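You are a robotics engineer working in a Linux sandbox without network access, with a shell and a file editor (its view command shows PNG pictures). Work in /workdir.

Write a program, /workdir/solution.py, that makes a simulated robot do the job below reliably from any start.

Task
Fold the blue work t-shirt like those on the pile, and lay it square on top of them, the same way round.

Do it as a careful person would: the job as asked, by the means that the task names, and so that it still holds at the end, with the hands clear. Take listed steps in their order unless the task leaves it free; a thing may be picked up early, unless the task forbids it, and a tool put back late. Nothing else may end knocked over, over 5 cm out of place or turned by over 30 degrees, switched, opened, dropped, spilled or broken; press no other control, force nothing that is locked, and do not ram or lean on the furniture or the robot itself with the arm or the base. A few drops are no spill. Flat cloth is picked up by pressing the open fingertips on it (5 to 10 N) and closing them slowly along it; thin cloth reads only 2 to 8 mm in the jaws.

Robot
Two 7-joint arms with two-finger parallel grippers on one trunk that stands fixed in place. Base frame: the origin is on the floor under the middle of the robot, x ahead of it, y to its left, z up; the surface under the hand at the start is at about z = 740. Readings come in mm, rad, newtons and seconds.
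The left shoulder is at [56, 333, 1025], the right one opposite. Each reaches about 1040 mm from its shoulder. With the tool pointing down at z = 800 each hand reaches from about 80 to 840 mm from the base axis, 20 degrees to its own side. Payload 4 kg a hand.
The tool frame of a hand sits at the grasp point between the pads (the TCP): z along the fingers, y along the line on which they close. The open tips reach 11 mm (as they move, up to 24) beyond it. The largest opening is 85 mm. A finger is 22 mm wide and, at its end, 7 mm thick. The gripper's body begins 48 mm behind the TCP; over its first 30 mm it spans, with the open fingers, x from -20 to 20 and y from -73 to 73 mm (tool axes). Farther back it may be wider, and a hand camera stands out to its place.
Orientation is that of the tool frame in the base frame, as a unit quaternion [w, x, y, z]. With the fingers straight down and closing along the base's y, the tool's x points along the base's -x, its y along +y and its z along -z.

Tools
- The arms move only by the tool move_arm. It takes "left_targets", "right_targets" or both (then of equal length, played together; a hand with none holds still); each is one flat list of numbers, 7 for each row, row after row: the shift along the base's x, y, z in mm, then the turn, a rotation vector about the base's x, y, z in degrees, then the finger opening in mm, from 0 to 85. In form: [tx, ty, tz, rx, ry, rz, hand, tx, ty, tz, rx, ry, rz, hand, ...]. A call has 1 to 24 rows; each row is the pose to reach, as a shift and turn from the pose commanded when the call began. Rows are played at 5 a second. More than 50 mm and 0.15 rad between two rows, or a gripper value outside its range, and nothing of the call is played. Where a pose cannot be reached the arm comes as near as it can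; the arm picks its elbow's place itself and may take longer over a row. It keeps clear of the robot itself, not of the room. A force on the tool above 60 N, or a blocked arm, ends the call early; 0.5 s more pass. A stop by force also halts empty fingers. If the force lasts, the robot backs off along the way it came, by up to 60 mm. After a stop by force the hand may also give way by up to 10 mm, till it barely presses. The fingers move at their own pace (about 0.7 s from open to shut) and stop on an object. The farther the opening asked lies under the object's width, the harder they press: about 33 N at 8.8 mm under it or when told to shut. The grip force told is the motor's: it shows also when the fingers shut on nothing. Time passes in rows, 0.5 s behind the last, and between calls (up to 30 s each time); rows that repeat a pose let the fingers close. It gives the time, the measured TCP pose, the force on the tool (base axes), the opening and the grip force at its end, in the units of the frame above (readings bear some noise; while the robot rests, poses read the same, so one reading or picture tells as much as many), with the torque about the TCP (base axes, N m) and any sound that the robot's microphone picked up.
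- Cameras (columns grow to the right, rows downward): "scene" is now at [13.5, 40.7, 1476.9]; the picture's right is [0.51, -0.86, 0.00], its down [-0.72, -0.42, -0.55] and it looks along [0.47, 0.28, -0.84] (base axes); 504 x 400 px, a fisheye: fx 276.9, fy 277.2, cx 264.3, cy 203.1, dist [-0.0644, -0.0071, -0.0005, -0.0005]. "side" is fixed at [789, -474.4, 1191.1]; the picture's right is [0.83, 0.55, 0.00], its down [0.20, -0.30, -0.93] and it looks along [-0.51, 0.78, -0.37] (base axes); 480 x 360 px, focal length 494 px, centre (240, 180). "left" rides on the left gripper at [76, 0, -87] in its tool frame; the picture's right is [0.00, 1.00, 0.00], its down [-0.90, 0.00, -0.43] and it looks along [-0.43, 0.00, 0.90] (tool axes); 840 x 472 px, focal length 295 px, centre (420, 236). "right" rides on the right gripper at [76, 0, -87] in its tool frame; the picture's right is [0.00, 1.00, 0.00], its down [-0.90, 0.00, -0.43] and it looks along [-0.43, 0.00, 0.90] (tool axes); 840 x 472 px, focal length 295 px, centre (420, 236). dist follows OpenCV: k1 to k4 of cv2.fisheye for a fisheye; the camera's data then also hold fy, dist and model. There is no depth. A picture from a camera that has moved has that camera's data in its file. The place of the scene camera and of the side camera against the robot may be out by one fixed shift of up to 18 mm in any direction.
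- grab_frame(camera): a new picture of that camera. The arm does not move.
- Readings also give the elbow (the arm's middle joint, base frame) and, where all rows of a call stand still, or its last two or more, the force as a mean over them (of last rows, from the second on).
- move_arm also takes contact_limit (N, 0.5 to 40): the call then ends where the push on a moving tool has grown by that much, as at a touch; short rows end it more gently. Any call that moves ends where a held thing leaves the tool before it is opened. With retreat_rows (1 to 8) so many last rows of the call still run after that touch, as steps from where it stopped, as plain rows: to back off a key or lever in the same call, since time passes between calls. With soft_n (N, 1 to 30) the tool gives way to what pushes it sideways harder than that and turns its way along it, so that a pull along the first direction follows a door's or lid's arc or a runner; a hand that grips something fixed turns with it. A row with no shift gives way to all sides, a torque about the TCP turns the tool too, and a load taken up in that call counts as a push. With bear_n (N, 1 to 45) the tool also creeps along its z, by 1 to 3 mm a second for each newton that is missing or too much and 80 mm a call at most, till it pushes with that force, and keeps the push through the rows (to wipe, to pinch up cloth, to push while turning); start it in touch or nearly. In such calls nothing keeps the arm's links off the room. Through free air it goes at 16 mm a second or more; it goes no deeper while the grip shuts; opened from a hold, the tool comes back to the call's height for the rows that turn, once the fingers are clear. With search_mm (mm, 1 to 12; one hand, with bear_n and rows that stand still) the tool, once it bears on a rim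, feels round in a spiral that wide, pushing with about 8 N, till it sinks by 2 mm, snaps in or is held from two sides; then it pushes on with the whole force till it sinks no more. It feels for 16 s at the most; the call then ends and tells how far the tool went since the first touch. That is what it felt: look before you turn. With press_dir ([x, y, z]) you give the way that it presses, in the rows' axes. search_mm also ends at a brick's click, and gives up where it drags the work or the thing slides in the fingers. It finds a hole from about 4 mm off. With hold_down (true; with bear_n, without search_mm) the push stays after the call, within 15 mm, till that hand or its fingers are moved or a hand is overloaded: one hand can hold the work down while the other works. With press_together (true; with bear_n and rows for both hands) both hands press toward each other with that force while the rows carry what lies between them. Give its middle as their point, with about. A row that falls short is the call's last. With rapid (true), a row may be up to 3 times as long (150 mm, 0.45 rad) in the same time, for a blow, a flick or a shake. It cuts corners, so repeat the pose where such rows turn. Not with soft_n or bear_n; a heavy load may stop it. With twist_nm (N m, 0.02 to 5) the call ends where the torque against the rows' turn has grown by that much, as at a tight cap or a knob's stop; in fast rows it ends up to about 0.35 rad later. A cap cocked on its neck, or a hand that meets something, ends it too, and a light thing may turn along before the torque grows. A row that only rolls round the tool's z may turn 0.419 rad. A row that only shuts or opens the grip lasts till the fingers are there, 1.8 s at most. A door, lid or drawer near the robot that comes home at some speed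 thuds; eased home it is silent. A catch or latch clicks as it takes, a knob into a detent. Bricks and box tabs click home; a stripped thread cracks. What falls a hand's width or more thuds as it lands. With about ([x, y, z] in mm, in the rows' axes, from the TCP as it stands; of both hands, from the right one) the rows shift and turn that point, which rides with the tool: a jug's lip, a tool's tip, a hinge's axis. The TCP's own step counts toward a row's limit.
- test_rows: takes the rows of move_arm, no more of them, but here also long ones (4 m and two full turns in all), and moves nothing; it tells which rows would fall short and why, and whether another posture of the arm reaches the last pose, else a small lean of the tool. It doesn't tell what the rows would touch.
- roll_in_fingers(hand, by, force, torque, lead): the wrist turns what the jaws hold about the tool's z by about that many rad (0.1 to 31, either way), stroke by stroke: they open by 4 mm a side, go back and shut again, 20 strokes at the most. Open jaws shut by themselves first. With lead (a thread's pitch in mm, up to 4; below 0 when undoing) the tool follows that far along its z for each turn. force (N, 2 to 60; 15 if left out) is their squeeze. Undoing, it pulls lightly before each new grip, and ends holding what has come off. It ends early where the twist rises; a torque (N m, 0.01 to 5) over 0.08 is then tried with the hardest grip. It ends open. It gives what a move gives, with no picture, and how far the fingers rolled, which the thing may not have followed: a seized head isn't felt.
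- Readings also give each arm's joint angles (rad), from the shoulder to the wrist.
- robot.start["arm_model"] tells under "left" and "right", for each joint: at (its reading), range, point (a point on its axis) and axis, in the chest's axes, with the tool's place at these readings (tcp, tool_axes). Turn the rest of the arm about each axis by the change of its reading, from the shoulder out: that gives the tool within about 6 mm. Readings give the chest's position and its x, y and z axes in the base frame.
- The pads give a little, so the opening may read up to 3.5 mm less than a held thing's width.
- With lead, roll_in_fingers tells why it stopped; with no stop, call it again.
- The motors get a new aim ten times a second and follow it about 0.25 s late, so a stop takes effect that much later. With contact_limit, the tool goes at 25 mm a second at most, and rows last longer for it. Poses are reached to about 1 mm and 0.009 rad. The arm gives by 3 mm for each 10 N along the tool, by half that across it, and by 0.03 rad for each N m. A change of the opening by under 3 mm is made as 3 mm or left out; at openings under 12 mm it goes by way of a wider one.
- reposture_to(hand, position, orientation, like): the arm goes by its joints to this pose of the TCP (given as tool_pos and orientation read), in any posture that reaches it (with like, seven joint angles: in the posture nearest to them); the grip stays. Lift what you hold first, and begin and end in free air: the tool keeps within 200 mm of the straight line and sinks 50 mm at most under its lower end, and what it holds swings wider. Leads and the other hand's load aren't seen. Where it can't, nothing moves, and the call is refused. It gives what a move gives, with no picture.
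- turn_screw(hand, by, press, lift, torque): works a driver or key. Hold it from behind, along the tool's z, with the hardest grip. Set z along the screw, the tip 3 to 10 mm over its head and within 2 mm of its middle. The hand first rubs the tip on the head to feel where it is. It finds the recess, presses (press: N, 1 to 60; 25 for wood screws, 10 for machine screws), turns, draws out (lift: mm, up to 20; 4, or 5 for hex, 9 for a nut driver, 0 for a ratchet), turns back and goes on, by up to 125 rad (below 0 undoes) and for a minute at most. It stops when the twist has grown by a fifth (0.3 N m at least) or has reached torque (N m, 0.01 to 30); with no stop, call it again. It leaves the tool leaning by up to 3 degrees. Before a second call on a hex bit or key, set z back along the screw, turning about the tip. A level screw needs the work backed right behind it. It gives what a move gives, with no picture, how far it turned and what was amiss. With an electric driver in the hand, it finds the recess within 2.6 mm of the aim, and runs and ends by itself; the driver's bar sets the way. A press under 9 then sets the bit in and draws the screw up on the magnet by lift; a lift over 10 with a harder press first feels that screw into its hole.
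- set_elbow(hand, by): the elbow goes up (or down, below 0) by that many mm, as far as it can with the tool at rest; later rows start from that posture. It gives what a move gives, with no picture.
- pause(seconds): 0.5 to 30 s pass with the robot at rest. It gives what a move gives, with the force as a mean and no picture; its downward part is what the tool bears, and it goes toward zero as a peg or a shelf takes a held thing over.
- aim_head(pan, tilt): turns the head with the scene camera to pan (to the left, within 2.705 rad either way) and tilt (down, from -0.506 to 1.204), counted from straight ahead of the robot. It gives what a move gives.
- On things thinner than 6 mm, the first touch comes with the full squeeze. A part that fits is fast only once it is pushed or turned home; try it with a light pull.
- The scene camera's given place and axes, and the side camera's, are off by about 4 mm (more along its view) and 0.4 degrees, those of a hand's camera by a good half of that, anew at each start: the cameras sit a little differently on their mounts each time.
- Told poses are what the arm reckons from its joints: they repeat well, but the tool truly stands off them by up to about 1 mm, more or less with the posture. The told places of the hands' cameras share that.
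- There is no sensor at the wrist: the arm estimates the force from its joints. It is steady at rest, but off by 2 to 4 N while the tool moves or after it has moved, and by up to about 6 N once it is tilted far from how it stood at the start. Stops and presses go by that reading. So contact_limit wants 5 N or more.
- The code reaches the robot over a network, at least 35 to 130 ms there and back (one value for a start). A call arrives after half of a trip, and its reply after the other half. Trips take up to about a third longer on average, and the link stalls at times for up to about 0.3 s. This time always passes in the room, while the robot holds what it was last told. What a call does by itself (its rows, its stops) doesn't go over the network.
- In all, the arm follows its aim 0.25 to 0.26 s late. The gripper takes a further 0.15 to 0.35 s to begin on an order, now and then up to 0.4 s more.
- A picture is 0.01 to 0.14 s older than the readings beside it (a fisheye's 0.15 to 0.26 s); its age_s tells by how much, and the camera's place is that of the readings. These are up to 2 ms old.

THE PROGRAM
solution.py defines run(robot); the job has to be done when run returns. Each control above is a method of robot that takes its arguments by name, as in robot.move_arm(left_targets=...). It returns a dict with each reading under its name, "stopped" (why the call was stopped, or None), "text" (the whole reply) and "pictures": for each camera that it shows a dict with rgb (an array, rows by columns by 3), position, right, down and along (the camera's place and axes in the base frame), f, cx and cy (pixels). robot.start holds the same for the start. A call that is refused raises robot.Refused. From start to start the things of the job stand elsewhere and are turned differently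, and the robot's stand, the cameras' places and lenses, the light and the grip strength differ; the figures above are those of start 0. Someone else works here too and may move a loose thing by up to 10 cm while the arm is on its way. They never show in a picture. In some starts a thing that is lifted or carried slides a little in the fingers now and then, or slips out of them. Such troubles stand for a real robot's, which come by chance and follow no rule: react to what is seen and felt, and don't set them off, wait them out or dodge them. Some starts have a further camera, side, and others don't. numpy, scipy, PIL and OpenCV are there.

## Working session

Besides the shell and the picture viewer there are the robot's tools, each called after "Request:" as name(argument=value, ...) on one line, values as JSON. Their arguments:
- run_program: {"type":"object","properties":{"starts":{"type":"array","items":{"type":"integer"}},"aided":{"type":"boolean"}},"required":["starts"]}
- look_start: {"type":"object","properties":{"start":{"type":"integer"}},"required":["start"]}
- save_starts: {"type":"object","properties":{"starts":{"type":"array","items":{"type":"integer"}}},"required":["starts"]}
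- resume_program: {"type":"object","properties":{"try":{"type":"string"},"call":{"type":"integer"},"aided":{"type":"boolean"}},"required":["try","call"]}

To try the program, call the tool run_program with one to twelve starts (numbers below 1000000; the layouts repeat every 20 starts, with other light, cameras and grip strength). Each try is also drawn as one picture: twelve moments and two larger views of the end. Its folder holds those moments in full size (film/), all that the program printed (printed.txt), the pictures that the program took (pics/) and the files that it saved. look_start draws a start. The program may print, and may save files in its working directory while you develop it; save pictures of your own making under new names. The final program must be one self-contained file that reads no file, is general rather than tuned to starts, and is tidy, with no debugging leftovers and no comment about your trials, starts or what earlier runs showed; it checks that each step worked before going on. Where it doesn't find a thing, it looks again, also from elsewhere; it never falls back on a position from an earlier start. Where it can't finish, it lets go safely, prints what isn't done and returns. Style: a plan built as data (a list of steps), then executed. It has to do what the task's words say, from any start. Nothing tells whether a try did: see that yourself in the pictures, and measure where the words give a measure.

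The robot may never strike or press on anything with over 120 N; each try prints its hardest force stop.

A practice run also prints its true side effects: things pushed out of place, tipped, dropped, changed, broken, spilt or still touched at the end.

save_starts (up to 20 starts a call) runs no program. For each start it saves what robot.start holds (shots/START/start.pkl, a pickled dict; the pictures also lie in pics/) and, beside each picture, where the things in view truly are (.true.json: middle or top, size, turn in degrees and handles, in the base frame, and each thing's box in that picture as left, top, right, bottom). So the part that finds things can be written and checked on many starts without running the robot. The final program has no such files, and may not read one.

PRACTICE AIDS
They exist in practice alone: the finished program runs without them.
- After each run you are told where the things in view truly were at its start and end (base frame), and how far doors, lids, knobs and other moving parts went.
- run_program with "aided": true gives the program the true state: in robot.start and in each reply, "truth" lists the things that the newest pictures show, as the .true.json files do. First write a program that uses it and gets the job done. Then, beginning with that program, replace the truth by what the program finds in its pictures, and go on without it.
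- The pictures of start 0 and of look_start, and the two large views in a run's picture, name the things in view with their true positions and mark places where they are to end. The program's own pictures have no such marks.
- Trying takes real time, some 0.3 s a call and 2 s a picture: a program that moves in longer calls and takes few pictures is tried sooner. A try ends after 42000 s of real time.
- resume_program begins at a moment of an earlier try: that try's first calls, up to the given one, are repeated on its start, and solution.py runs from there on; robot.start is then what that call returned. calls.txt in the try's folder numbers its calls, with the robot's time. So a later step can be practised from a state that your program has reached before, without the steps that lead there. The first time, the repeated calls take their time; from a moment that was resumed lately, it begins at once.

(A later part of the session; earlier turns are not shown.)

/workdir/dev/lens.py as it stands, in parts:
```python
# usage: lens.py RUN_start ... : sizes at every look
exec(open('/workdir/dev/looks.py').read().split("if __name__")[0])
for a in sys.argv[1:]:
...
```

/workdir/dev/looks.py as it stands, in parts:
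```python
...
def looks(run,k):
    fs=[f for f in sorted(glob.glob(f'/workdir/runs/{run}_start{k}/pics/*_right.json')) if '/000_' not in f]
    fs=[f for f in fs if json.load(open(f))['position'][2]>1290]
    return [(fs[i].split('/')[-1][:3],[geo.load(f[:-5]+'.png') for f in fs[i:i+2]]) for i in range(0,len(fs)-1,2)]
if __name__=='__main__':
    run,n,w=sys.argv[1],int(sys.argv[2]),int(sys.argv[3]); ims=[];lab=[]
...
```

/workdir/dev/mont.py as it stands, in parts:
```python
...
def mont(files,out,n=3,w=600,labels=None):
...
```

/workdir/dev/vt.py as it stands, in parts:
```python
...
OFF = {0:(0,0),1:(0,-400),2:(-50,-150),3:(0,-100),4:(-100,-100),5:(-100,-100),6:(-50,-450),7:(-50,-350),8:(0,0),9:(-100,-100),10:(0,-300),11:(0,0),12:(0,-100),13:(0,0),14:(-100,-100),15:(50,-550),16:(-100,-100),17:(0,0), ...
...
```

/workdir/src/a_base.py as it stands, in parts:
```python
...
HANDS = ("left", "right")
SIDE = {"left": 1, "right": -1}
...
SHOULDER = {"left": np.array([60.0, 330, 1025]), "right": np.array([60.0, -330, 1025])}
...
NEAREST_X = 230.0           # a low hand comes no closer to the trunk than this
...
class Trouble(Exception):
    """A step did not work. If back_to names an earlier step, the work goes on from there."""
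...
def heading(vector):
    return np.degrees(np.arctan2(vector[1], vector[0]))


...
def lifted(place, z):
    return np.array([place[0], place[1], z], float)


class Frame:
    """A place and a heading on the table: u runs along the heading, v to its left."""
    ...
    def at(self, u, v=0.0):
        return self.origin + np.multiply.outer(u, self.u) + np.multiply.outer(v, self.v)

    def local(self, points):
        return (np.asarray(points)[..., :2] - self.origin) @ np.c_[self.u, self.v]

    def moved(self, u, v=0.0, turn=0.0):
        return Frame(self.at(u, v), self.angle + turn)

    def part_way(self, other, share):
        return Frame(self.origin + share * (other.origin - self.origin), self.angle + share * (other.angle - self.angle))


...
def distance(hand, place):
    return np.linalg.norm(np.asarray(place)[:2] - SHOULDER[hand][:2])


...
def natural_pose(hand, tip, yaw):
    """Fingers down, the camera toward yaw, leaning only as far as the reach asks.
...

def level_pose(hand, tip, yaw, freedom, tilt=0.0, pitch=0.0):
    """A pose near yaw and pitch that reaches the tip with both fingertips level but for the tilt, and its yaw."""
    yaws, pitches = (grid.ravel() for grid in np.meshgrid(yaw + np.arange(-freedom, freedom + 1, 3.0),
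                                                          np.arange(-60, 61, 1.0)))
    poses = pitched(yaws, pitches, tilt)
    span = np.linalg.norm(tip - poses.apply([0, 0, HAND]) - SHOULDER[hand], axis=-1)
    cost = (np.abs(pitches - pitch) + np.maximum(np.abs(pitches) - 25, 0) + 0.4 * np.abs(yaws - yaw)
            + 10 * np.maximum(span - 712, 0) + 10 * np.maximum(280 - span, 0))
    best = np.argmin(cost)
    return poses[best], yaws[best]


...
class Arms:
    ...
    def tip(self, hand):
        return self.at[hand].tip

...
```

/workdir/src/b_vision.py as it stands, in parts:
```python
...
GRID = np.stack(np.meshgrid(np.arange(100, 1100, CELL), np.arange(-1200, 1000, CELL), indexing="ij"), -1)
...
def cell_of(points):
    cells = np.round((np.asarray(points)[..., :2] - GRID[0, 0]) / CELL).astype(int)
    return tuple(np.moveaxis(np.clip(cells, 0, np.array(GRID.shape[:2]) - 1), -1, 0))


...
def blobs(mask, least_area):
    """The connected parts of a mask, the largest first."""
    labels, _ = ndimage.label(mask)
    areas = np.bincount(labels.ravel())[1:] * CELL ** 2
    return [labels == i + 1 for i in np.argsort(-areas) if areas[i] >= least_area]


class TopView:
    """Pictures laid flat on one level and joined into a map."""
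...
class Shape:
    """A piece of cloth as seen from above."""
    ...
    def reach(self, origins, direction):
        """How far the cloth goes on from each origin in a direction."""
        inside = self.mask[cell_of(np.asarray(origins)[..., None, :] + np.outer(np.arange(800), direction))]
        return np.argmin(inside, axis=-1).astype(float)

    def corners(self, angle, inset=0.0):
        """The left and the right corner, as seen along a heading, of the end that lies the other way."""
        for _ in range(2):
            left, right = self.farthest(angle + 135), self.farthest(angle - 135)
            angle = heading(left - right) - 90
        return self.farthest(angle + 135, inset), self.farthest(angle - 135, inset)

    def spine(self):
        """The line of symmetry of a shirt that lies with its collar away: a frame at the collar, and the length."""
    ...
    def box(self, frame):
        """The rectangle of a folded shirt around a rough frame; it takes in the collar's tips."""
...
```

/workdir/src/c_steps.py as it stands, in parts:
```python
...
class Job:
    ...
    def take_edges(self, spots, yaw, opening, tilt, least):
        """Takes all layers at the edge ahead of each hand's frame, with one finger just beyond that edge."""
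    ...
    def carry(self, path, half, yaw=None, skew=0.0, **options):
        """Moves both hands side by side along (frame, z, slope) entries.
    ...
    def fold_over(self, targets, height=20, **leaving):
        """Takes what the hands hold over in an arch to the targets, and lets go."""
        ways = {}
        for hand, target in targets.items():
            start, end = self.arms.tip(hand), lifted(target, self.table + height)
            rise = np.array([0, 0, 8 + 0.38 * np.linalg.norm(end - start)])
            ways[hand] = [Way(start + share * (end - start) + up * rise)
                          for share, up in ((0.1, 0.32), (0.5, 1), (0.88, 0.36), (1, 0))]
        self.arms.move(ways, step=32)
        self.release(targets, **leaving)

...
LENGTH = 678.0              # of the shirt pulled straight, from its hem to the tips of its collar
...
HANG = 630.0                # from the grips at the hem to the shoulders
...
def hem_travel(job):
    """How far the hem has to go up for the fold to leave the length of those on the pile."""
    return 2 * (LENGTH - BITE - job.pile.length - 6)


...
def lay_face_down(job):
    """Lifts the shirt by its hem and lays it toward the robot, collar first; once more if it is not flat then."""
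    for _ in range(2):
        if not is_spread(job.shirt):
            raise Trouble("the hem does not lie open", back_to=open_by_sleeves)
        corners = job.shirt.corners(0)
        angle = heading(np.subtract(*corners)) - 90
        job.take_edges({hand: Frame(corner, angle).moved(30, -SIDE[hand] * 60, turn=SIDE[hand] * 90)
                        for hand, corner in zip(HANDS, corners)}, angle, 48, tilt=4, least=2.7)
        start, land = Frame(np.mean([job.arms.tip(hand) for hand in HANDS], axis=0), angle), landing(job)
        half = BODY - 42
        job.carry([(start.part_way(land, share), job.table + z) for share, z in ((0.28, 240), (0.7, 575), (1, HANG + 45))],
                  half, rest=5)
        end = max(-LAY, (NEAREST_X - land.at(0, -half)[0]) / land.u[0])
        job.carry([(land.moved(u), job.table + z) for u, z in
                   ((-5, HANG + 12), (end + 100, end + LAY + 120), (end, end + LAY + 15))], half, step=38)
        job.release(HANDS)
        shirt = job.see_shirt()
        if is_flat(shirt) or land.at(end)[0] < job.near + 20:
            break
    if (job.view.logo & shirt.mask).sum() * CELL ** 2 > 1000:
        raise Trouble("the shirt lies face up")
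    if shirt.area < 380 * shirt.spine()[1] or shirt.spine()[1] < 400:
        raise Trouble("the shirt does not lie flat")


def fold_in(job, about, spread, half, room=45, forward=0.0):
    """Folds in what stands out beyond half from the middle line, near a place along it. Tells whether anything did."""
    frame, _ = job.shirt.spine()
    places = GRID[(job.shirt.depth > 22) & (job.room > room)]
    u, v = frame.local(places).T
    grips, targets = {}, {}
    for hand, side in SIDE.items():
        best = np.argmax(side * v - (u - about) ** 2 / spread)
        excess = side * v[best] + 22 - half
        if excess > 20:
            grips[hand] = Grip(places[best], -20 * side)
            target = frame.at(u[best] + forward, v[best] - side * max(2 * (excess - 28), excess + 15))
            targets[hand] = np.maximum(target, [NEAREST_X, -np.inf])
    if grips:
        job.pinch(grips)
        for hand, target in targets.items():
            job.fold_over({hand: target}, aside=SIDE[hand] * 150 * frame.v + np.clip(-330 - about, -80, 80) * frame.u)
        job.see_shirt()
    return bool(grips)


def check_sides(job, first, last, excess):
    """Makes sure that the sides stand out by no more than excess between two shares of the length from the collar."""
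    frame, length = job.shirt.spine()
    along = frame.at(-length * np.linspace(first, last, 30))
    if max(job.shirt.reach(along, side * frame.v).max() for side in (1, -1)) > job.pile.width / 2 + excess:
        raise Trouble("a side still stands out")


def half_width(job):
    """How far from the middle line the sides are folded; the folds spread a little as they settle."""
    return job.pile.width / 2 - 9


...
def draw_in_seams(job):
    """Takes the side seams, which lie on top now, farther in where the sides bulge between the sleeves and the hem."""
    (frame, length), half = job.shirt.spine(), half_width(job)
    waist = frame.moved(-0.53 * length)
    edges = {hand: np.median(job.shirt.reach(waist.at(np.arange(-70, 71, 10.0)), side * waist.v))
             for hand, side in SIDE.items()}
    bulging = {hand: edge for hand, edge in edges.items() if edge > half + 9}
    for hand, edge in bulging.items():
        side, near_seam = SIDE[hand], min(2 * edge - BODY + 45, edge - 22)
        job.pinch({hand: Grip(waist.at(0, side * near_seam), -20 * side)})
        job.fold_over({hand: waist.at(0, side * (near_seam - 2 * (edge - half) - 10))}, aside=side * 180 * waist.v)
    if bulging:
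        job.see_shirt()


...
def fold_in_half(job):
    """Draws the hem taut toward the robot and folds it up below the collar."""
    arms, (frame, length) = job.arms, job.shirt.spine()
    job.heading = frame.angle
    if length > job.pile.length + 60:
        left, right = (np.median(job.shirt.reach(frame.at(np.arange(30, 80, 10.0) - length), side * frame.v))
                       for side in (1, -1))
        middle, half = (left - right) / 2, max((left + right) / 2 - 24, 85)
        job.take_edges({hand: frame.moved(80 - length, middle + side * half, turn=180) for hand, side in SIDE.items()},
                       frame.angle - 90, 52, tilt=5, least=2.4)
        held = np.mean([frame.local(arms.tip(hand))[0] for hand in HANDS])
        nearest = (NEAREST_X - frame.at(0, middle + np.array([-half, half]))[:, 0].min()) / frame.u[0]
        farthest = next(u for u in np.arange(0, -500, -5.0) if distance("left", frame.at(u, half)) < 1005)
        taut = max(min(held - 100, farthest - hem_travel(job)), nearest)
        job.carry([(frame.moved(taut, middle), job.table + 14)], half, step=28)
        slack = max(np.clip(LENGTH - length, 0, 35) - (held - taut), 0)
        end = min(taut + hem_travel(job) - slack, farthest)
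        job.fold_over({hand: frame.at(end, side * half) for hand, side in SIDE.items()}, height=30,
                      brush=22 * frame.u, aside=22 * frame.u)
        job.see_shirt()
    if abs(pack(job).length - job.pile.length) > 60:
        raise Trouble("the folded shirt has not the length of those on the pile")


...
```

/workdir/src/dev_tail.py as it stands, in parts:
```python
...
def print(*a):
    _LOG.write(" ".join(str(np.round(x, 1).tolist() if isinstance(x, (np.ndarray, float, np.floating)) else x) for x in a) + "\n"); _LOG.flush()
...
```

```bash
cd /workdir && python3 - <<'X'
def sub(p,a,b):
    s=open(p).read(); assert s.count(a)==1,(a,s.count(a)); open(p,'w').write(s.replace(a,b))
A,B,C='src/a_base.py','src/b_vision.py','src/c_steps.py'
sub(A,'''def level_pose(''','''def clearance(pose):
    """How high the fingertips have to be for the gripper's body to stay off the table."""
    return np.abs(pose.as_matrix()[2]) @ [20, 73, -70] + 4


def level_pose(''')
sub(B,'''    def corners(self''','''    def across(self, frame, u, band):
        """How far the cloth goes to the left and to the right of a frame's axis, over a band around u."""
        along = frame.at(u + np.arange(-band / 2, band / 2 + 1, 10))
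        return np.array([np.median(self.reach(along, side * frame.v)) for side in (1, -1)])

    def corners(self''')
sub(C,'''            start, end = self.arms.tip(hand), lifted(target, self.table + height)
''','''            start, end = self.arms.tip(hand), lifted(target, self.table + height)
            end[2] = max(end[2], self.table + clearance(natural_pose(hand, end, self.arms.at[hand].yaw)))
''')
sub(C,"job.pile.length - 6)","job.pile.length - 2)")
sub(C,'''        job.carry([(start.part_way(land, share), job.table + z) for share, z in ((0.28, 240), (0.7, 575), (1, HANG + 45))],
                  half, rest=5)
''','''        job.carry([(start.part_way(land, share), job.table + z)
                   for share, z in ((0.28, 240), (0.66, 575), (0.9, HANG + 105), (1, HANG + 45))], half, rest=5)
''')
sub(C,'''        best = np.argmax(side * v - (u - about) ** 2 / spread)
''','''        too_far = np.linalg.norm(places - SHOULDER[hand][:2], axis=1) > 900
        best = np.argmax(side * v - (u - about) ** 2 / spread - 1000 * too_far)
''')
sub(C,'''    edges = {hand: np.median(job.shirt.reach(waist.at(np.arange(-70, 71, 10.0)), side * waist.v))
             for hand, side in SIDE.items()}
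    bulging = {hand: edge for hand, edge in edges.items() if edge > half + 9}
''','''    edges = job.shirt.across(waist, 0, 140)
    bulging = {hand: edge for hand, edge in zip(HANDS, edges) if edge > half + 9 and edges.sum() > job.pile.width + 4}
''')
sub(C,'''    for _ in range(2):
        if not fold_in(job, -330, 4000, half_width(job)):
            return
    check_sides(job, 0.1, 0.95, 40)
''','''    for _ in range(2):
        about, excess = widest(job, 0.08, 0.95)
        if excess < 20 or not fold_in(job, about, 300, half_width(job)):
            return
    if widest(job, 0.08, 0.95)[1] > 60:
        raise Trouble("a side still stands out")
''')
sub(C,'''def half_width(job):''','''def widest(job, first, last):
    """Where the shirt is widest between two shares of its length, and how much wider than the pile it is there."""
    frame, length = job.shirt.spine()
    along = -length * np.linspace(first, last, 40)
    widths = sum(job.shirt.reach(frame.at(along), side * frame.v) for side in (1, -1))
    return along[np.argmax(widths)], widths.max() - job.pile.width


def half_width(job):''')
s=open(C).read()
i=s.index('    job.heading = frame.angle\n    if length > job.pile.length + 60:'); j=s.index('        job.fold_over({hand: frame.at(end, side * half)')
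s=s[:i]+'''    if length > job.pile.length + 60:
        sides = {u: job.shirt.across(frame, u, 40) for u in (-100, 50 - length)}
        chest, hem = (frame.at(u, (left - right) / 2) for u, (left, right) in sides.items())
        frame, half = Frame(chest, heading(chest - hem)).moved(100), max(sides[50 - length].mean() - 24, 85)
        job.heading = frame.angle
        job.take_edges({hand: frame.moved(80 - length, side * half, turn=180) for hand, side in SIDE.items()},
                       frame.angle - 90, 52, tilt=5, least=2.4)
        held = np.mean([frame.local(arms.tip(hand))[0] for hand in HANDS])
        travel = hem_travel(job) - 1.5 * max(held + length - 18, 0)     # less for a hem that is held farther in
        nearest = (NEAREST_X - frame.at(0, np.array([-half, half]))[:, 0].min()) / frame.u[0]
        farthest = next(u for u in np.arange(0, -500, -5.0) if distance("left", frame.at(u, half)) < 1005)
        taut = max(min(held - 100, farthest - travel), nearest)
        job.carry([(frame.moved(taut), job.table + 14)], half, step=28)
        slack = max(np.clip(LENGTH - length, 0, 35) - (held - taut), 0)
        end = min(taut + travel - slack, farthest)
'''+s[j:]
open(C,'w').write(s)
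X
sed -n '/^def fold_in(/,/^def pack/p' src/c_steps.py
```

```text
def fold_in(job, about, spread, half, room=45, forward=0.0):
    """Folds in what stands out beyond half from the middle line, near a place along it. Tells whether anything did."""
    frame, _ = job.shirt.spine()
    places = GRID[(job.shirt.depth > 22) & (job.room > room)]
    u, v = frame.local(places).T
    grips, targets = {}, {}
    for hand, side in SIDE.items():
        too_far = np.linalg.norm(places - SHOULDER[hand][:2], axis=1) > 900
        best = np.argmax(side * v - (u - about) ** 2 / spread - 1000 * too_far)
        excess = side * v[best] + 22 - half
        if excess > 20:
            grips[hand] = Grip(places[best], -20 * side)
            target = frame.at(u[best] + forward, v[best] - side * max(2 * (excess - 28), excess + 15))
            targets[hand] = np.maximum(target, [NEAREST_X, -np.inf])
    if grips:
        job.pinch(grips)
        for hand, target in targets.items():
            job.fold_over({hand: target}, aside=SIDE[hand] * 150 * frame.v + np.clip(-330 - about, -80, 80) * frame.u)
        job.see_shirt()
    return bool(grips)


def check_sides(job, first, last, excess):
    """Makes sure that the sides stand out by no more than excess between two shares of the length from the collar."""
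    frame, length = job.shirt.spine()
    along = frame.at(-length * np.linspace(first, last, 30))
    if max(job.shirt.reach(along, side * frame.v).max() for side in (1, -1)) > job.pile.width / 2 + excess:
        raise Trouble("a side still stands out")


def widest(job, first, last):
    """Where the shirt is widest between two shares of its length, and how much wider than the pile it is there."""
    frame, length = job.shirt.spine()
    along = -length * np.linspace(first, last, 40)
    widths = sum(job.shirt.reach(frame.at(along), side * frame.v) for side in (1, -1))
    return along[np.argmax(widths)], widths.max() - job.pile.width


def half_width(job):
    """How far from the middle line the sides are folded; the folds spread a little as they settle."""
    return job.pile.width / 2 - 9


def fold_sleeves(job):
    fold_in(job, -160, 150, half_width(job), room=60, forward=8)
    check_sides(job, 0.1, 0.3, 70)


def slide_up(job):
    """Slides the shirt away by its shoulders if its hem hangs over the table's edge."""
    frame, length = job.shirt.spine()
    by = job.near + 20 + LENGTH - frame.origin[0]
    if frame.at(-length)[0] > job.near + 16 or by < 25:
        return
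    place = frame.at(by - 120)
    hand = min(HANDS, key=lambda hand: distance(hand, place))
    job.slide({hand: Grip(frame.at(-120), bearing(hand, place))}, [frame, frame.moved(by)], 85)
    if job.see_shirt().spine()[1] < LENGTH - 70:
        raise Trouble("the hem has not come up on the table")


def fold_lower_sides(job):
    """Folds in the sides near the hem, and pulls their seams straight on the way."""
    fold_in(job, 60 - job.shirt.spine()[1], 60, half_width(job) - 8, forward=-30)
    check_sides(job, 0.85, 0.95, 50)


def draw_in_seams(job):
    """Takes the side seams, which lie on top now, farther in where the sides bulge between the sleeves and the hem."""
    (frame, length), half = job.shirt.spine(), half_width(job)
    waist = frame.moved(-0.53 * length)
    edges = job.shirt.across(waist, 0, 140)
    bulging = {hand: edge for hand, edge in zip(HANDS, edges) if edge > half + 9 and edges.sum() > job.pile.width + 4}
    for hand, edge in bulging.items():
        side, near_seam = SIDE[hand], min(2 * edge - BODY + 45, edge - 22)
        job.pinch({hand: Grip(waist.at(0, side * near_seam), -20 * side)})
        job.fold_over({hand: waist.at(0, side * (near_seam - 2 * (edge - half) - 10))}, aside=side * 180 * waist.v)
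    if bulging:
        job.see_shirt()


def tuck_in(job):
    """Takes in whatever still sticks out at the sides."""
    for _ in range(2):
        about, excess = widest(job, 0.08, 0.95)
        if excess < 20 or not fold_in(job, about, 300, half_width(job)):
            return
    if widest(job, 0.08, 0.95)[1] > 60:
        raise Trouble("a side still stands out")


def fold_in_half(job):
    """Draws the hem taut toward the robot and folds it up below the collar."""
    arms, (frame, length) = job.arms, job.shirt.spine()
    if length > job.pile.length + 60:
        sides = {u: job.shirt.across(frame, u, 40) for u in (-100, 50 - length)}
        chest, hem = (frame.at(u, (left - right) / 2) for u, (left, right) in sides.items())
        frame, half = Frame(chest, heading(chest - hem)).moved(100), max(sides[50 - length].mean() - 24, 85)
        job.heading = frame.angle
        job.take_edges({hand: frame.moved(80 - length, side * half, turn=180) for hand, side in SIDE.items()},
                       frame.angle - 90, 52, tilt=5, least=2.4)
        held = np.mean([frame.local(arms.tip(hand))[0] for hand in HANDS])
        travel = hem_travel(job) - 1.5 * max(held + length - 18, 0)     # less for a hem that is held farther in
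        nearest = (NEAREST_X - frame.at(0, np.array([-half, half]))[:, 0].min()) / frame.u[0]
        farthest = next(u for u in np.arange(0, -500, -5.0) if distance("left", frame.at(u, half)) < 1005)
        taut = max(min(held - 100, farthest - travel), nearest)
        job.carry([(frame.moved(taut), job.table + 14)], half, step=28)
        slack = max(np.clip(LENGTH - length, 0, 35) - (held - taut), 0)
        end = min(taut + travel - slack, farthest)
        job.fold_over({hand: frame.at(end, side * half) for hand, side in SIDE.items()}, height=30,
                      brush=22 * frame.u, aside=22 * frame.u)
        job.see_shirt()
    if abs(pack(job).length - job.pile.length) > 60:
        raise Trouble("the folded shirt has not the length of those on the pile")


def pack(job):
```

```bash
cd /workdir && python3 - <<'X'
import sys,cv2,glob
sys.path.insert(0,'/workdir/dev'); from mont import mont
ims=[];lab=[]
for k in (122,123,127,130,135):
    f=sorted(glob.glob(f'/workdir/runs/031_start{k}/pics/*_right.png'))[-2]
    im=cv2.imread(f); ims.append(cv2.resize(im[100:330,300:540],None,fx=2.2,fy=2.2,interpolation=cv2.INTER_CUBIC)); lab.append(str(k))
mont(ims,'/workdir/v/m.png',3,520,lab)
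X
ls runs/031_start135/film
```

```text
00_0s.png
01_21s.png
02_47s.png
03_74s.png
04_93s.png
05_125s.png
06_152s.png
07_196s.png
08_235s.png
09_283s.png
10_350s.png
11_413s.png
```

View /workdir/v/m.png

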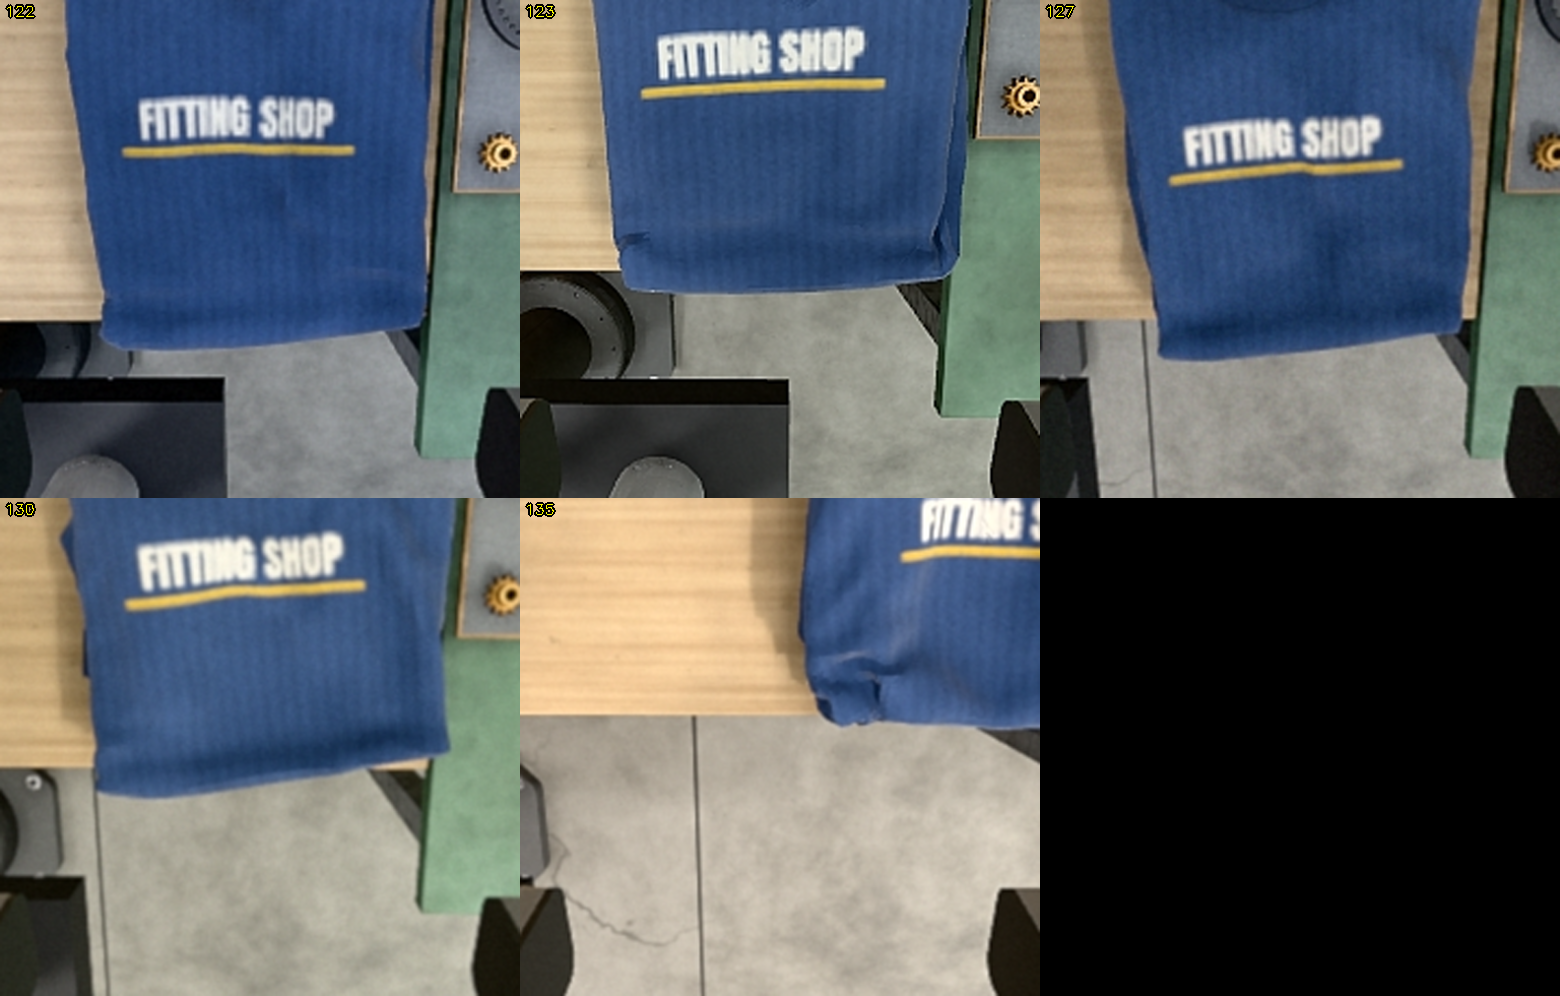

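```bash
cd /workdir && cat > dev/slant.py <<'X'
# usage: slant.py RUN_start ... : angles of strip, pack and end
exec(open('/workdir/dev/looks.py').read().split("if __name__")[0])
def slopes(sh,f):
    al=np.arange(-100,101,10.); l,r=(sh.reach(f.at(al),s*f.v) for s in (1,-1)); b=sh.reach(f.at(0,al),-f.u)
    return [f.angle+np.degrees(np.median(e[10:]-e[:-10])/100) for e in (l,-r,b)]
for a in sys.argv[1:]:
    r,k=a.split('_'); k=int(k); dx,dy=OFF[k%20]; L=looks(r,k); n=0; out=''
    for name,P in L[6:]:
        v=TopView(P,745); sh=Shape(max(blobs(v.cloth,50000),key=lambda m:GRID[m][:,1].mean())); f,ln=sh.spine()
        if ln>480:
            hd=f.angle; c=lambda u:f.at(u,np.subtract(*sh.across(f,u,40))/2)
            al=np.array([-80,80.]); hem=sh.reach(f.at(-300,al),-f.u)
            out=f'spine {hd:.1f} chord {heading(c(-100)-c(50-ln)):.1f} top {heading(c(-80)-c(-300)):.1f} hem {hd+np.degrees((hem[1]-hem[0])/160):.1f}'
        else:
            b=sh.box(Frame(sh.centre,[hd,-90,-180][n])); s=slopes(sh,b.frame); out+=f' | sides {(s[0]+s[1])/2:.1f} fold {s[2]-(s[0]+s[1])/2:+.1f}'; n+=1
            if n==3: break
    v=TopView(L[-1][1],790); m=[m for m in blobs(v.cloth,30000) if m[cell_of((481+dx,-352+dy))]]
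    if m: sh=Shape(m[0]); s=slopes(sh,sh.box(Frame(sh.centre,0)).frame); out+=f' | END sides {(s[0]+s[1])/2-1:.1f} fold {s[2]-1:+.1f}'
    print(a,out,flush=True)
X
python3 dev/slant.py 028_100 028_101 028_102 028_104 028_115 028_119 031_122 031_123 031_127 031_130 031_135
```

```text
028_100 spine -5.5 chord -3.6 top -2.3 hem -13.0 | sides -0.8 fold -1.4 | sides -87.7 fold +0.0 | sides -176.6 fold -3.4 | END sides 0.1 fold -1.0
028_101 spine 1.6 chord 2.7 top 3.4 hem 4.1 | sides -0.1 fold +3.4 | sides -90.1 fold +2.6 | sides -177.0 fold +0.3 | END sides 3.0 fold +0.1
028_102 spine -6.3 chord -6.0 top -2.0 hem -1.7 | sides -6.7 fold +3.4 | sides -90.6 fold +6.3 | sides -178.1 fold +2.9 | END sides -8.2 fold +0.7
028_104 spine -6.4 chord -5.9 top -4.8 hem -10.0 | sides -4.9 fold +4.0 | sides -89.3 fold +2.6 | sides -177.2 fold +0.9 | END sides 0.1 fold -0.8
028_115 spine -0.1 chord -0.7 top 1.7 hem -4.4 | sides 0.6 fold -4.0 | sides -87.0 fold -2.6 | sides -177.1 fold -5.2 | END sides -1.0 fold -2.1
028_119 spine -4.8 chord -3.3 top 2.2 hem -10.2 | sides -3.2 fold +0.9 | sides -88.4 fold +0.3 | sides -177.5 fold -0.6 | END sides -0.0 fold -1.2
031_122 spine -6.4 chord -5.0 top -4.2 hem -2.8 | sides -5.4 fold -1.4 | sides -88.3 fold +0.6 | sides -176.8 fold -2.9 | END sides 1.5 fold +3.8
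031_123 spine -7.8 chord -5.8 top -4.3 hem -10.3 | sides -7.8 fold +1.1 | sides -88.9 fold +3.4 | sides -176.8 fold +0.0 | END sides 1.3 fold +1.3
031_127 spine -5.1 chord -5.1 top -4.3 hem -2.6 | sides 0.2 fold -3.4 | sides -89.0 fold -1.7 | sides -176.0 fold -5.2 | END sides 2.0 fold +6.3
031_130 spine -6.6 chord -5.0 top -4.0 hem 1.2 | sides -4.0 fold -8.6 | sides -85.2 fold -3.4 | sides -173.1 fold -8.0 | END sides 0.1 fold +8.2
031_135 spine -0.3 chord 0.6 top 2.0 hem -1.7 | sides -1.2 fold +0.9 | sides -88.3 fold -1.7 | sides -175.2 fold -5.7 | END sides -4.5 fold -2.5
```

```bash
cd /workdir && cat src/a_base.py src/b_vision.py src/c_steps.py > solution.py && for f in a_base b_vision c_steps; do cp src/$f.py old/${f}_032.py; done; cp solution.py old/solution_032.py; python3 dev/dry.py 6 18 1 0 4 15 19 7 2>&1 | grep -v "^step\|^grep"
```

```text
layout 6
    landing   [895.  29.] -2 595
    lean turn_round left 27
    pile bring_pile_near  [ 481. -134.]
    close lay_on_pile  132
    pile put_pile_back  [ 481. -343.]
done
   t 324
layout 18
    landing   [955.   9.] -4 629
    pile bring_pile_near  [ 481. -213.]
    close lay_on_pile  128
    pile put_pile_back  [ 481. -342.]
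done
   t 306
layout 1
    landing   [866.  65.] 0 566
    pile bring_pile_near  [ 481. -144.]
    close lay_on_pile  135
    pile put_pile_back  [ 481. -343.]
done
   t 319
layout 0
    landing   [956.   5.] -4 629
    close fold_in_half  133
    close lay_on_pile  124
    close check_pile  128
done
   t 243
layout 4
    landing   [955.   9.] -4 629
    close draw_in_seams  134
    close fold_in_half  122
    close lay_on_pile  124
done
   t 247
layout 15
    lean open_by_sleeves left 33
    landing   [786. 125.] 0 486
    lean draw_in_seams left 30
    lean turn_round left 31
    pile bring_pile_near  [481. -68.]
    lean lay_on_pile left 49
    pile put_pile_back  [ 481. -276.]
done
   t 337
layout 19
    landing   [926.  20.] -3 611
    lean turn_round left 27
    pile bring_pile_near  [ 481. -164.]
    close lay_on_pile  128
    pile put_pile_back  [ 481. -343.]
done
   t 323
layout 7
    landing   [945.  20.] -3 629
    pile bring_pile_near  [ 481. -234.]
    close lay_on_pile  132
    pile put_pile_back  [ 481. -343.]
done
   t 319
```

```bash
cd /workdir && python3 dev/ghost.py 6 1 15 19 0 18 2>&1 | grep -c done; head -c 60 solution.py
```

```text
6
D={6: ([454.0, -66.3, 1116.9, 453.2, -600.6, 1059.3], (-50, 
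```

Request:
run_program(starts=[6,1,15,19,0,18], aided=true)

```text
start 6: the program ran to its end; ended at 345 s after 123 calls; force stops 0; side effects: none; picture: runs/032_start6/film.png
truly, at the start (base frame, mm): blue work t-shirt middle [579.0, -406.0, 777.0], its own corners (two of the hem, then the upper outer ends) [[477.0, -437.0, 742.0], [576.0, -373.0, 742.0], [498.0, -284.0, 741.0], [525.0, -458.0, 741.0]], the middle of its top edge [695.0, -314.0, 742.0], 14% lying open; folded blue t-shirt middle [431.0, -802.0, 769.0], turned -89.0 degrees; folded blue t-shirt middle [448.0, -797.0, 749.0], turned -91.0 degrees; pot brush middle [684.0, 55.0, 802.0], turned -90.0 degrees; brush pot middle [586.0, 45.0, 765.0], turned -90.0 degrees; red towel middle [433.0, 147.0, 767.0], its own corners [[403.0, 168.0, 745.0], [359.0, 45.0, 745.0], [509.0, 103.0, 768.0], [527.0, 264.0, 741.0]], 25% lying open; steel tray middle [397.0, 137.0, 752.0], turned -90.0 degrees; pot strainer middle [570.0, 141.0, 760.0], turned -90.0 degrees; brush block middle [684.0, 55.0, 753.0], turned -90.0 degrees
truly, at the end (base frame, mm): blue work t-shirt middle [579.0, -406.0, 777.0], its own corners (two of the hem, then the upper outer ends) [[477.0, -437.0, 742.0], [576.0, -373.0, 742.0], [498.0, -284.0, 741.0], [525.0, -458.0, 741.0]], the middle of its top edge [695.0, -314.0, 742.0], 14% lying open

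start 1: the program ran to its end; ended at 338 s after 123 calls; force stops 0; side effects: none; picture: runs/032_start1/film.png
truly, at the start (base frame, mm): blue work t-shirt middle [607.0, -282.0, 777.0], its own corners (two of the hem, then the upper outer ends) [[515.0, -336.0, 742.0], [596.0, -250.0, 742.0], [500.0, -182.0, 741.0], [567.0, -345.0, 741.0]], the middle of its top edge [699.0, -166.0, 742.0], 14% lying open; brush pot middle [636.0, 95.0, 765.0], turned -90.0 degrees; red towel middle [482.0, 197.0, 767.0], its own corners [[453.0, 218.0, 745.0], [409.0, 95.0, 745.0], [559.0, 153.0, 768.0], [577.0, 315.0, 741.0]], 25% lying open; steel tray middle [447.0, 187.0, 752.0], turned -90.0 degrees; pot brush middle [734.0, 105.0, 802.0], turned -90.0 degrees; pot strainer middle [620.0, 191.0, 760.0], turned -90.0 degrees
truly, at the end (base frame, mm): blue work t-shirt middle [607.0, -282.0, 777.0], its own corners (two of the hem, then the upper outer ends) [[515.0, -336.0, 742.0], [596.0, -250.0, 742.0], [500.0, -182.0, 741.0], [567.0, -345.0, 741.0]], the middle of its top edge [699.0, -166.0, 742.0], 14% lying open

start 15: the program ran to its end; ended at 361 s after 127 calls; force stops 0; side effects: none; picture: runs/032_start15/film.png
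truly, at the start (base frame, mm): blue work t-shirt middle [611.0, -512.0, 777.0], its own corners (two of the hem, then the upper outer ends) [[508.0, -539.0, 742.0], [610.0, -478.0, 742.0], [536.0, -387.0, 741.0], [556.0, -562.0, 741.0]], the middle of its top edge [732.0, -425.0, 742.0], 14% lying open; red towel middle [533.0, 47.0, 767.0], its own corners [[503.0, 68.0, 745.0], [459.0, -55.0, 745.0], [609.0, 3.0, 768.0], [627.0, 164.0, 741.0]], 25% lying open; steel tray middle [497.0, 37.0, 752.0], turned -90.0 degrees; pot strainer middle [670.0, 41.0, 760.0], turned -90.0 degrees; brush pot middle [686.0, -55.0, 765.0], turned -90.0 degrees; pot brush middle [784.0, -45.0, 802.0], turned -90.0 degrees; pot funnel middle [670.0, 123.0, 762.0], turned -90.0 degrees; dust lid middle [758.0, 37.0, 750.0], turned -90.0 degrees; brush block middle [784.0, -45.0, 753.0], turned -90.0 degrees; folded blue t-shirt middle [531.0, -902.0, 769.0], turned -89.0 degrees; folded blue t-shirt middle [548.0, -897.0, 749.0], turned -91.0 degrees
truly, at the end (base frame, mm): blue work t-shirt middle [611.0, -512.0, 777.0], its own corners (two of the hem, then the upper outer ends) [[508.0, -539.0, 742.0], [610.0, -478.0, 742.0], [536.0, -387.0, 741.0], [556.0, -562.0, 741.0]], the middle of its top edge [732.0, -425.0, 742.0], 14% lying open

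start 19: the program ran to its end; ended at 341 s after 123 calls; force stops 0; side effects: none; picture: runs/032_start19/film.png
truly, at the start (base frame, mm): blue work t-shirt middle [469.0, -403.0, 777.0], its own corners (two of the hem, then the upper outer ends) [[364.0, -421.0, 742.0], [470.0, -369.0, 742.0], [403.0, -272.0, 741.0], [409.0, -448.0, 741.0]], the middle of its top edge [595.0, -326.0, 742.0], 14% lying open; pot brush middle [634.0, 55.0, 802.0], turned -90.0 degrees; brush pot middle [536.0, 45.0, 765.0], turned -90.0 degrees; red towel middle [383.0, 147.0, 767.0], its own corners [[353.0, 168.0, 745.0], [309.0, 45.0, 745.0], [459.0, 103.0, 768.0], [477.0, 264.0, 741.0]], 25% lying open; pot strainer middle [520.0, 141.0, 760.0], turned -90.0 degrees; folded blue t-shirt middle [381.0, -802.0, 769.0], turned -89.0 degrees; brush block middle [634.0, 55.0, 753.0], turned -90.0 degrees; folded blue t-shirt middle [398.0, -797.0, 749.0], turned -91.0 degrees; steel tray middle [347.0, 137.0, 752.0], turned -90.0 degrees; dust lid middle [608.0, 137.0, 750.0], turned -90.0 degrees; pot funnel middle [520.0, 223.0, 762.0], turned -90.0 degrees; brush pot leaflet middle [791.0, 72.0, 873.0], turned -90.0 degrees
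truly, at the end (base frame, mm): blue work t-shirt middle [469.0, -403.0, 777.0], its own corners (two of the hem, then the upper outer ends) [[364.0, -421.0, 742.0], [470.0, -369.0, 742.0], [403.0, -272.0, 741.0], [409.0, -448.0, 741.0]], the middle of its top edge [595.0, -326.0, 742.0], 14% lying open

start 0: the program ran to its end; ended at 253 s after 97 calls; force stops 0; side effects: none; picture: runs/032_start0/film.png
truly, at the start (base frame, mm): blue work t-shirt middle [571.0, 43.0, 777.0], its own corners (two of the hem, then the upper outer ends) [[466.0, 22.0, 742.0], [571.0, 77.0, 742.0], [502.0, 172.0, 741.0], [513.0, -3.0, 741.0]], the middle of its top edge [696.0, 124.0, 742.0], 14% lying open; folded blue t-shirt middle [481.0, -352.0, 769.0], turned -89.0 degrees; folded blue t-shirt middle [498.0, -347.0, 749.0], turned -91.0 degrees; red towel middle [482.0, 597.0, 767.0], its own corners [[453.0, 618.0, 745.0], [409.0, 495.0, 745.0], [559.0, 553.0, 768.0], [577.0, 715.0, 741.0]], 25% lying open; brush pot middle [636.0, 495.0, 765.0], turned -90.0 degrees; steel tray middle [447.0, 587.0, 752.0], turned -90.0 degrees
truly, at the end (base frame, mm): blue work t-shirt middle [571.0, 43.0, 777.0], its own corners (two of the hem, then the upper outer ends) [[466.0, 22.0, 742.0], [571.0, 77.0, 742.0], [502.0, 172.0, 741.0], [513.0, -3.0, 741.0]], the middle of its top edge [696.0, 124.0, 742.0], 14% lying open; red towel middle [482.0, 597.0, 767.0], its own corners [[453.0, 618.0, 745.0], [409.0, 495.0, 745.0], [559.0, 553.0, 768.0], [577.0, 715.0, 741.0]], 25% lying open; steel tray middle [447.0, 587.0, 752.0], turned -90.0 degrees; pot funnel middle [620.0, 673.0, 762.0], turned -90.0 degrees; pot strainer middle [620.0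, 591.0, 760.0], turned -90.0 degrees

start 18: the program ran to its end; ended at 331 s after 117 calls; force stops 0; side effects: none; picture: runs/032_start18/film.png
truly, at the start (base frame, mm): blue work t-shirt middle [492.0, -369.0, 777.0], its own corners (two of the hem, then the upper outer ends) [[400.0, -423.0, 742.0], [481.0, -337.0, 742.0], [385.0, -269.0, 741.0], [452.0, -432.0, 741.0]], the middle of its top edge [584.0, -253.0, 742.0], 14% lying open; pot brush middle [634.0, 105.0, 802.0], turned -90.0 degrees; brush pot middle [536.0, 95.0, 765.0], turned -90.0 degrees; folded blue t-shirt middle [381.0, -752.0, 769.0], turned -89.0 degrees; folded blue t-shirt middle [398.0, -747.0, 749.0], turned -91.0 degrees; brush block middle [634.0, 105.0, 753.0], turned -90.0 degrees; red towel middle [382.0, 197.0, 767.0], its own corners [[353.0, 218.0, 745.0], [309.0, 95.0, 745.0], [459.0, 153.0, 768.0], [477.0, 315.0, 741.0]], 25% lying open; pot strainer middle [520.0, 191.0, 760.0], turned -90.0 degrees
truly, at the end (base frame, mm): blue work t-shirt middle [492.0, -369.0, 777.0], its own corners (two of the hem, then the upper outer ends) [[400.0, -423.0, 742.0], [481.0, -337.0, 742.0], [385.0, -269.0, 741.0], [452.0, -432.0, 741.0]], the middle of its top edge [584.0, -253.0, 742.0], 14% lying open
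```

```bash
cd /workdir && cp old/solution_032.py solution.py && for k in 6 1 15 19 0 18; do echo "== $k"; grep -E "lay_face_down.carry|MISS|short|REFUSED" runs/032_start$k/log.txt | sed -E 's/GAP.*relbow \[[^]]*\]//' | cut -c1-300; done
```

```text
== 6
24 lay_face_down.carry t 86  | l [824, -224, 1448] J [0.8, 0.9, 0.6, 0.6, 0.1, -0.3, -1.3] | r [812, -609, 1448] J [-0.3, 0.5, 0.1, 0.7, -0.1, 0.7, 0.4]  
25 lay_face_down.carry t 88  | l [852, -228, 1416] J [0.8, 1.0, 0.6, 0.5, 0.0, -0.3, -1.2] | r [838, -613, 1416] J [-0.3, 0.5, 0.1, 0.7, -0.1, 0.6, 0.4]  
26 lay_face_down.carry t 94  | l [322, -209, 875] J [0.9, 0.9, -0.4, 1.1, 0.3, 1.3, -1.3] | r [309, -595, 857] J [-0.8, 0.4, 0.1, 2.0, -0.0, 0.7, 0.9]  
27 lay_face_down.carry t 95  | l [247, -206, 789] J [0.9, 1.0, -0.5, 1.2, 0.2, 1.1, -1.3] | r [234, -592, 779] J [-1.0, 0.5, 0.1, 2.3, -0.1, 0.4, 1.1]  
== 1
24 lay_face_down.carry t 83  | l [866, -142, 1416] J [0.5, 0.8, -0.1, 0.6, 0.5, 0.1, -1.0] | r [866, -528, 1416] J [-0.2, 0.5, 0.0, 0.6, -0.0, 0.7, 0.3]  
25 lay_face_down.carry t 85  | l [866, -142, 1416] J [0.5, 0.8, -0.1, 0.6, 0.5, 0.1, -1.0] | r [866, -528, 1416] J [-0.2, 0.5, 0.0, 0.6, -0.0, 0.7, 0.3]  
26 lay_face_down.carry t 91  | l [286, -142, 782] J [0.8, 0.9, -0.5, 1.5, 0.4, 0.9, -1.4] | r [286, -528, 782] J [-0.7, 0.4, 0.0, 2.3, -0.0, 0.4, 0.8]  
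27 lay_face_down.carry t 92  | l [261, -142, 758] J [0.8, 0.9, -0.5, 1.5, 0.3, 0.9, -1.4] | r [261, -528, 758] J [-0.8, 0.5, 0.0, 2.3, -0.0, 0.3, 0.9]  
== 15
25 lay_face_down.carry t 88  | l [836, -232, 1416] J [0.7, 0.9, 0.5, 0.6, 0.0, -0.3, -1.1] | r [836, -618, 1416] J [-0.4, 0.5, -0.1, 0.6, 0.1, 0.7, 0.4]  
26 lay_face_down.carry t 90  | l [836, -232, 1416] J [0.7, 0.9, 0.5, 0.6, 0.0, -0.3, -1.1] | r [836, -618, 1416] J [-0.4, 0.5, -0.1, 0.6, 0.1, 0.7, 0.4]  
27 lay_face_down.carry t 96  | l [306, -232, 835] J [1.0, 0.9, -0.3, 1.0, 0.2, 1.2, -1.3] | r [306, -618, 835] J [-0.9, 0.4, -0.1, 2.0, 0.1, 0.7, 0.9]  
28 lay_face_down.carry t 97  | l [231, -232, 758] J [0.9, 1.1, -0.4, 1.1, 0.1, 1.1, -1.3] | r [231, -618, 758] J [-1.1, 0.6, -0.1, 2.2, 0.1, 0.4, 1.0]  
== 19
24 lay_face_down.carry t 84  | l [802, -232, 1452] J [0.7, 0.8, 0.3, 0.6, 0.5, -0.1, -1.4] | r [785, -618, 1452] J [-0.3, 0.5, 0.1, 0.6, -0.1, 0.8, 0.5]  
25 lay_face_down.carry t 86  | l [836, -237, 1416] J [0.8, 1.0, 0.7, 0.6, 0.0, -0.3, -1.4] | r [816, -623, 1416] J [-0.3, 0.5, 0.1, 0.6, -0.1, 0.7, 0.5]  
26 lay_face_down.carry t 92  | l [275, -209, 875] J [0.8, 0.9, -0.6, 1.1, 0.3, 1.3, -1.4] | r [255, -594, 853] J [-0.8, 0.3, 0.2, 2.1, -0.1, 0.7, 1.1]  
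27 lay_face_down.carry t 93  | l [250, -207, 864] J [0.8, 0.9, -0.6, 1.1, 0.3, 1.3, -1.4] | r [230, -593, 823] J [-0.9, 0.3, 0.2, 2.2, -0.1, 0.6, 1.2]  
== 0
23 lay_face_down.carry t 81  | l [941, 202, 1446] J [0.1, 0.7, -0.1, 0.6, 0.2, 0.3, -0.3] | r [914, -183, 1446] J [0.1, 0.6, -0.2, 0.6, 0.2, 0.4, -0.2]  
24 lay_face_down.carry t 83  | l [971, 197, 1416] J [0.1, 0.7, -0.1, 0.6, 0.2, 0.2, -0.3] | r [941, -188, 1416] J [0.1, 0.7, -0.1, 0.6, 0.2, 0.4, -0.2]  
25 lay_face_down.carry t 89  | l [367, 243, 875] J [0.1, 0.3, -0.2, 2.1, 0.1, 0.8, -0.4] | r [338, -142, 835] J [0.4, 0.4, -0.2, 2.1, 0.1, 0.6, -0.7]  
== 18
24 lay_face_down.carry t 82  | l [810, -189, 1476] J [0.6, 0.7, -0.0, 0.6, 0.7, 0.0, -1.3] | r [788, -574, 1476] J [-0.2, 0.4, 0.2, 0.6, -0.2, 0.8, 0.5]  
25 lay_face_down.carry t 84  | l [868, -198, 1416] J [0.7, 1.0, 0.6, 0.5, 0.0, -0.3, -1.2] | r [842, -583, 1416] J [-0.2, 0.5, 0.2, 0.6, -0.2, 0.7, 0.4]  
26 lay_face_down.carry t 91  | l [315, -161, 875] J [0.8, 0.8, -0.6, 1.3, 0.4, 1.2, -1.4] | r [288, -546, 875] J [-0.5, 0.2, 0.3, 2.2, -0.1, 0.8, 0.9]  
27 lay_face_down.carry t 92  | l [265, -157, 875] J [0.8, 0.8, -0.6, 1.3, 0.3, 1.2, -1.4] | r [238, -543, 834] J [-0.6, 0.3, 0.3, 2.3, -0.1, 0.6, 1.1]  
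```

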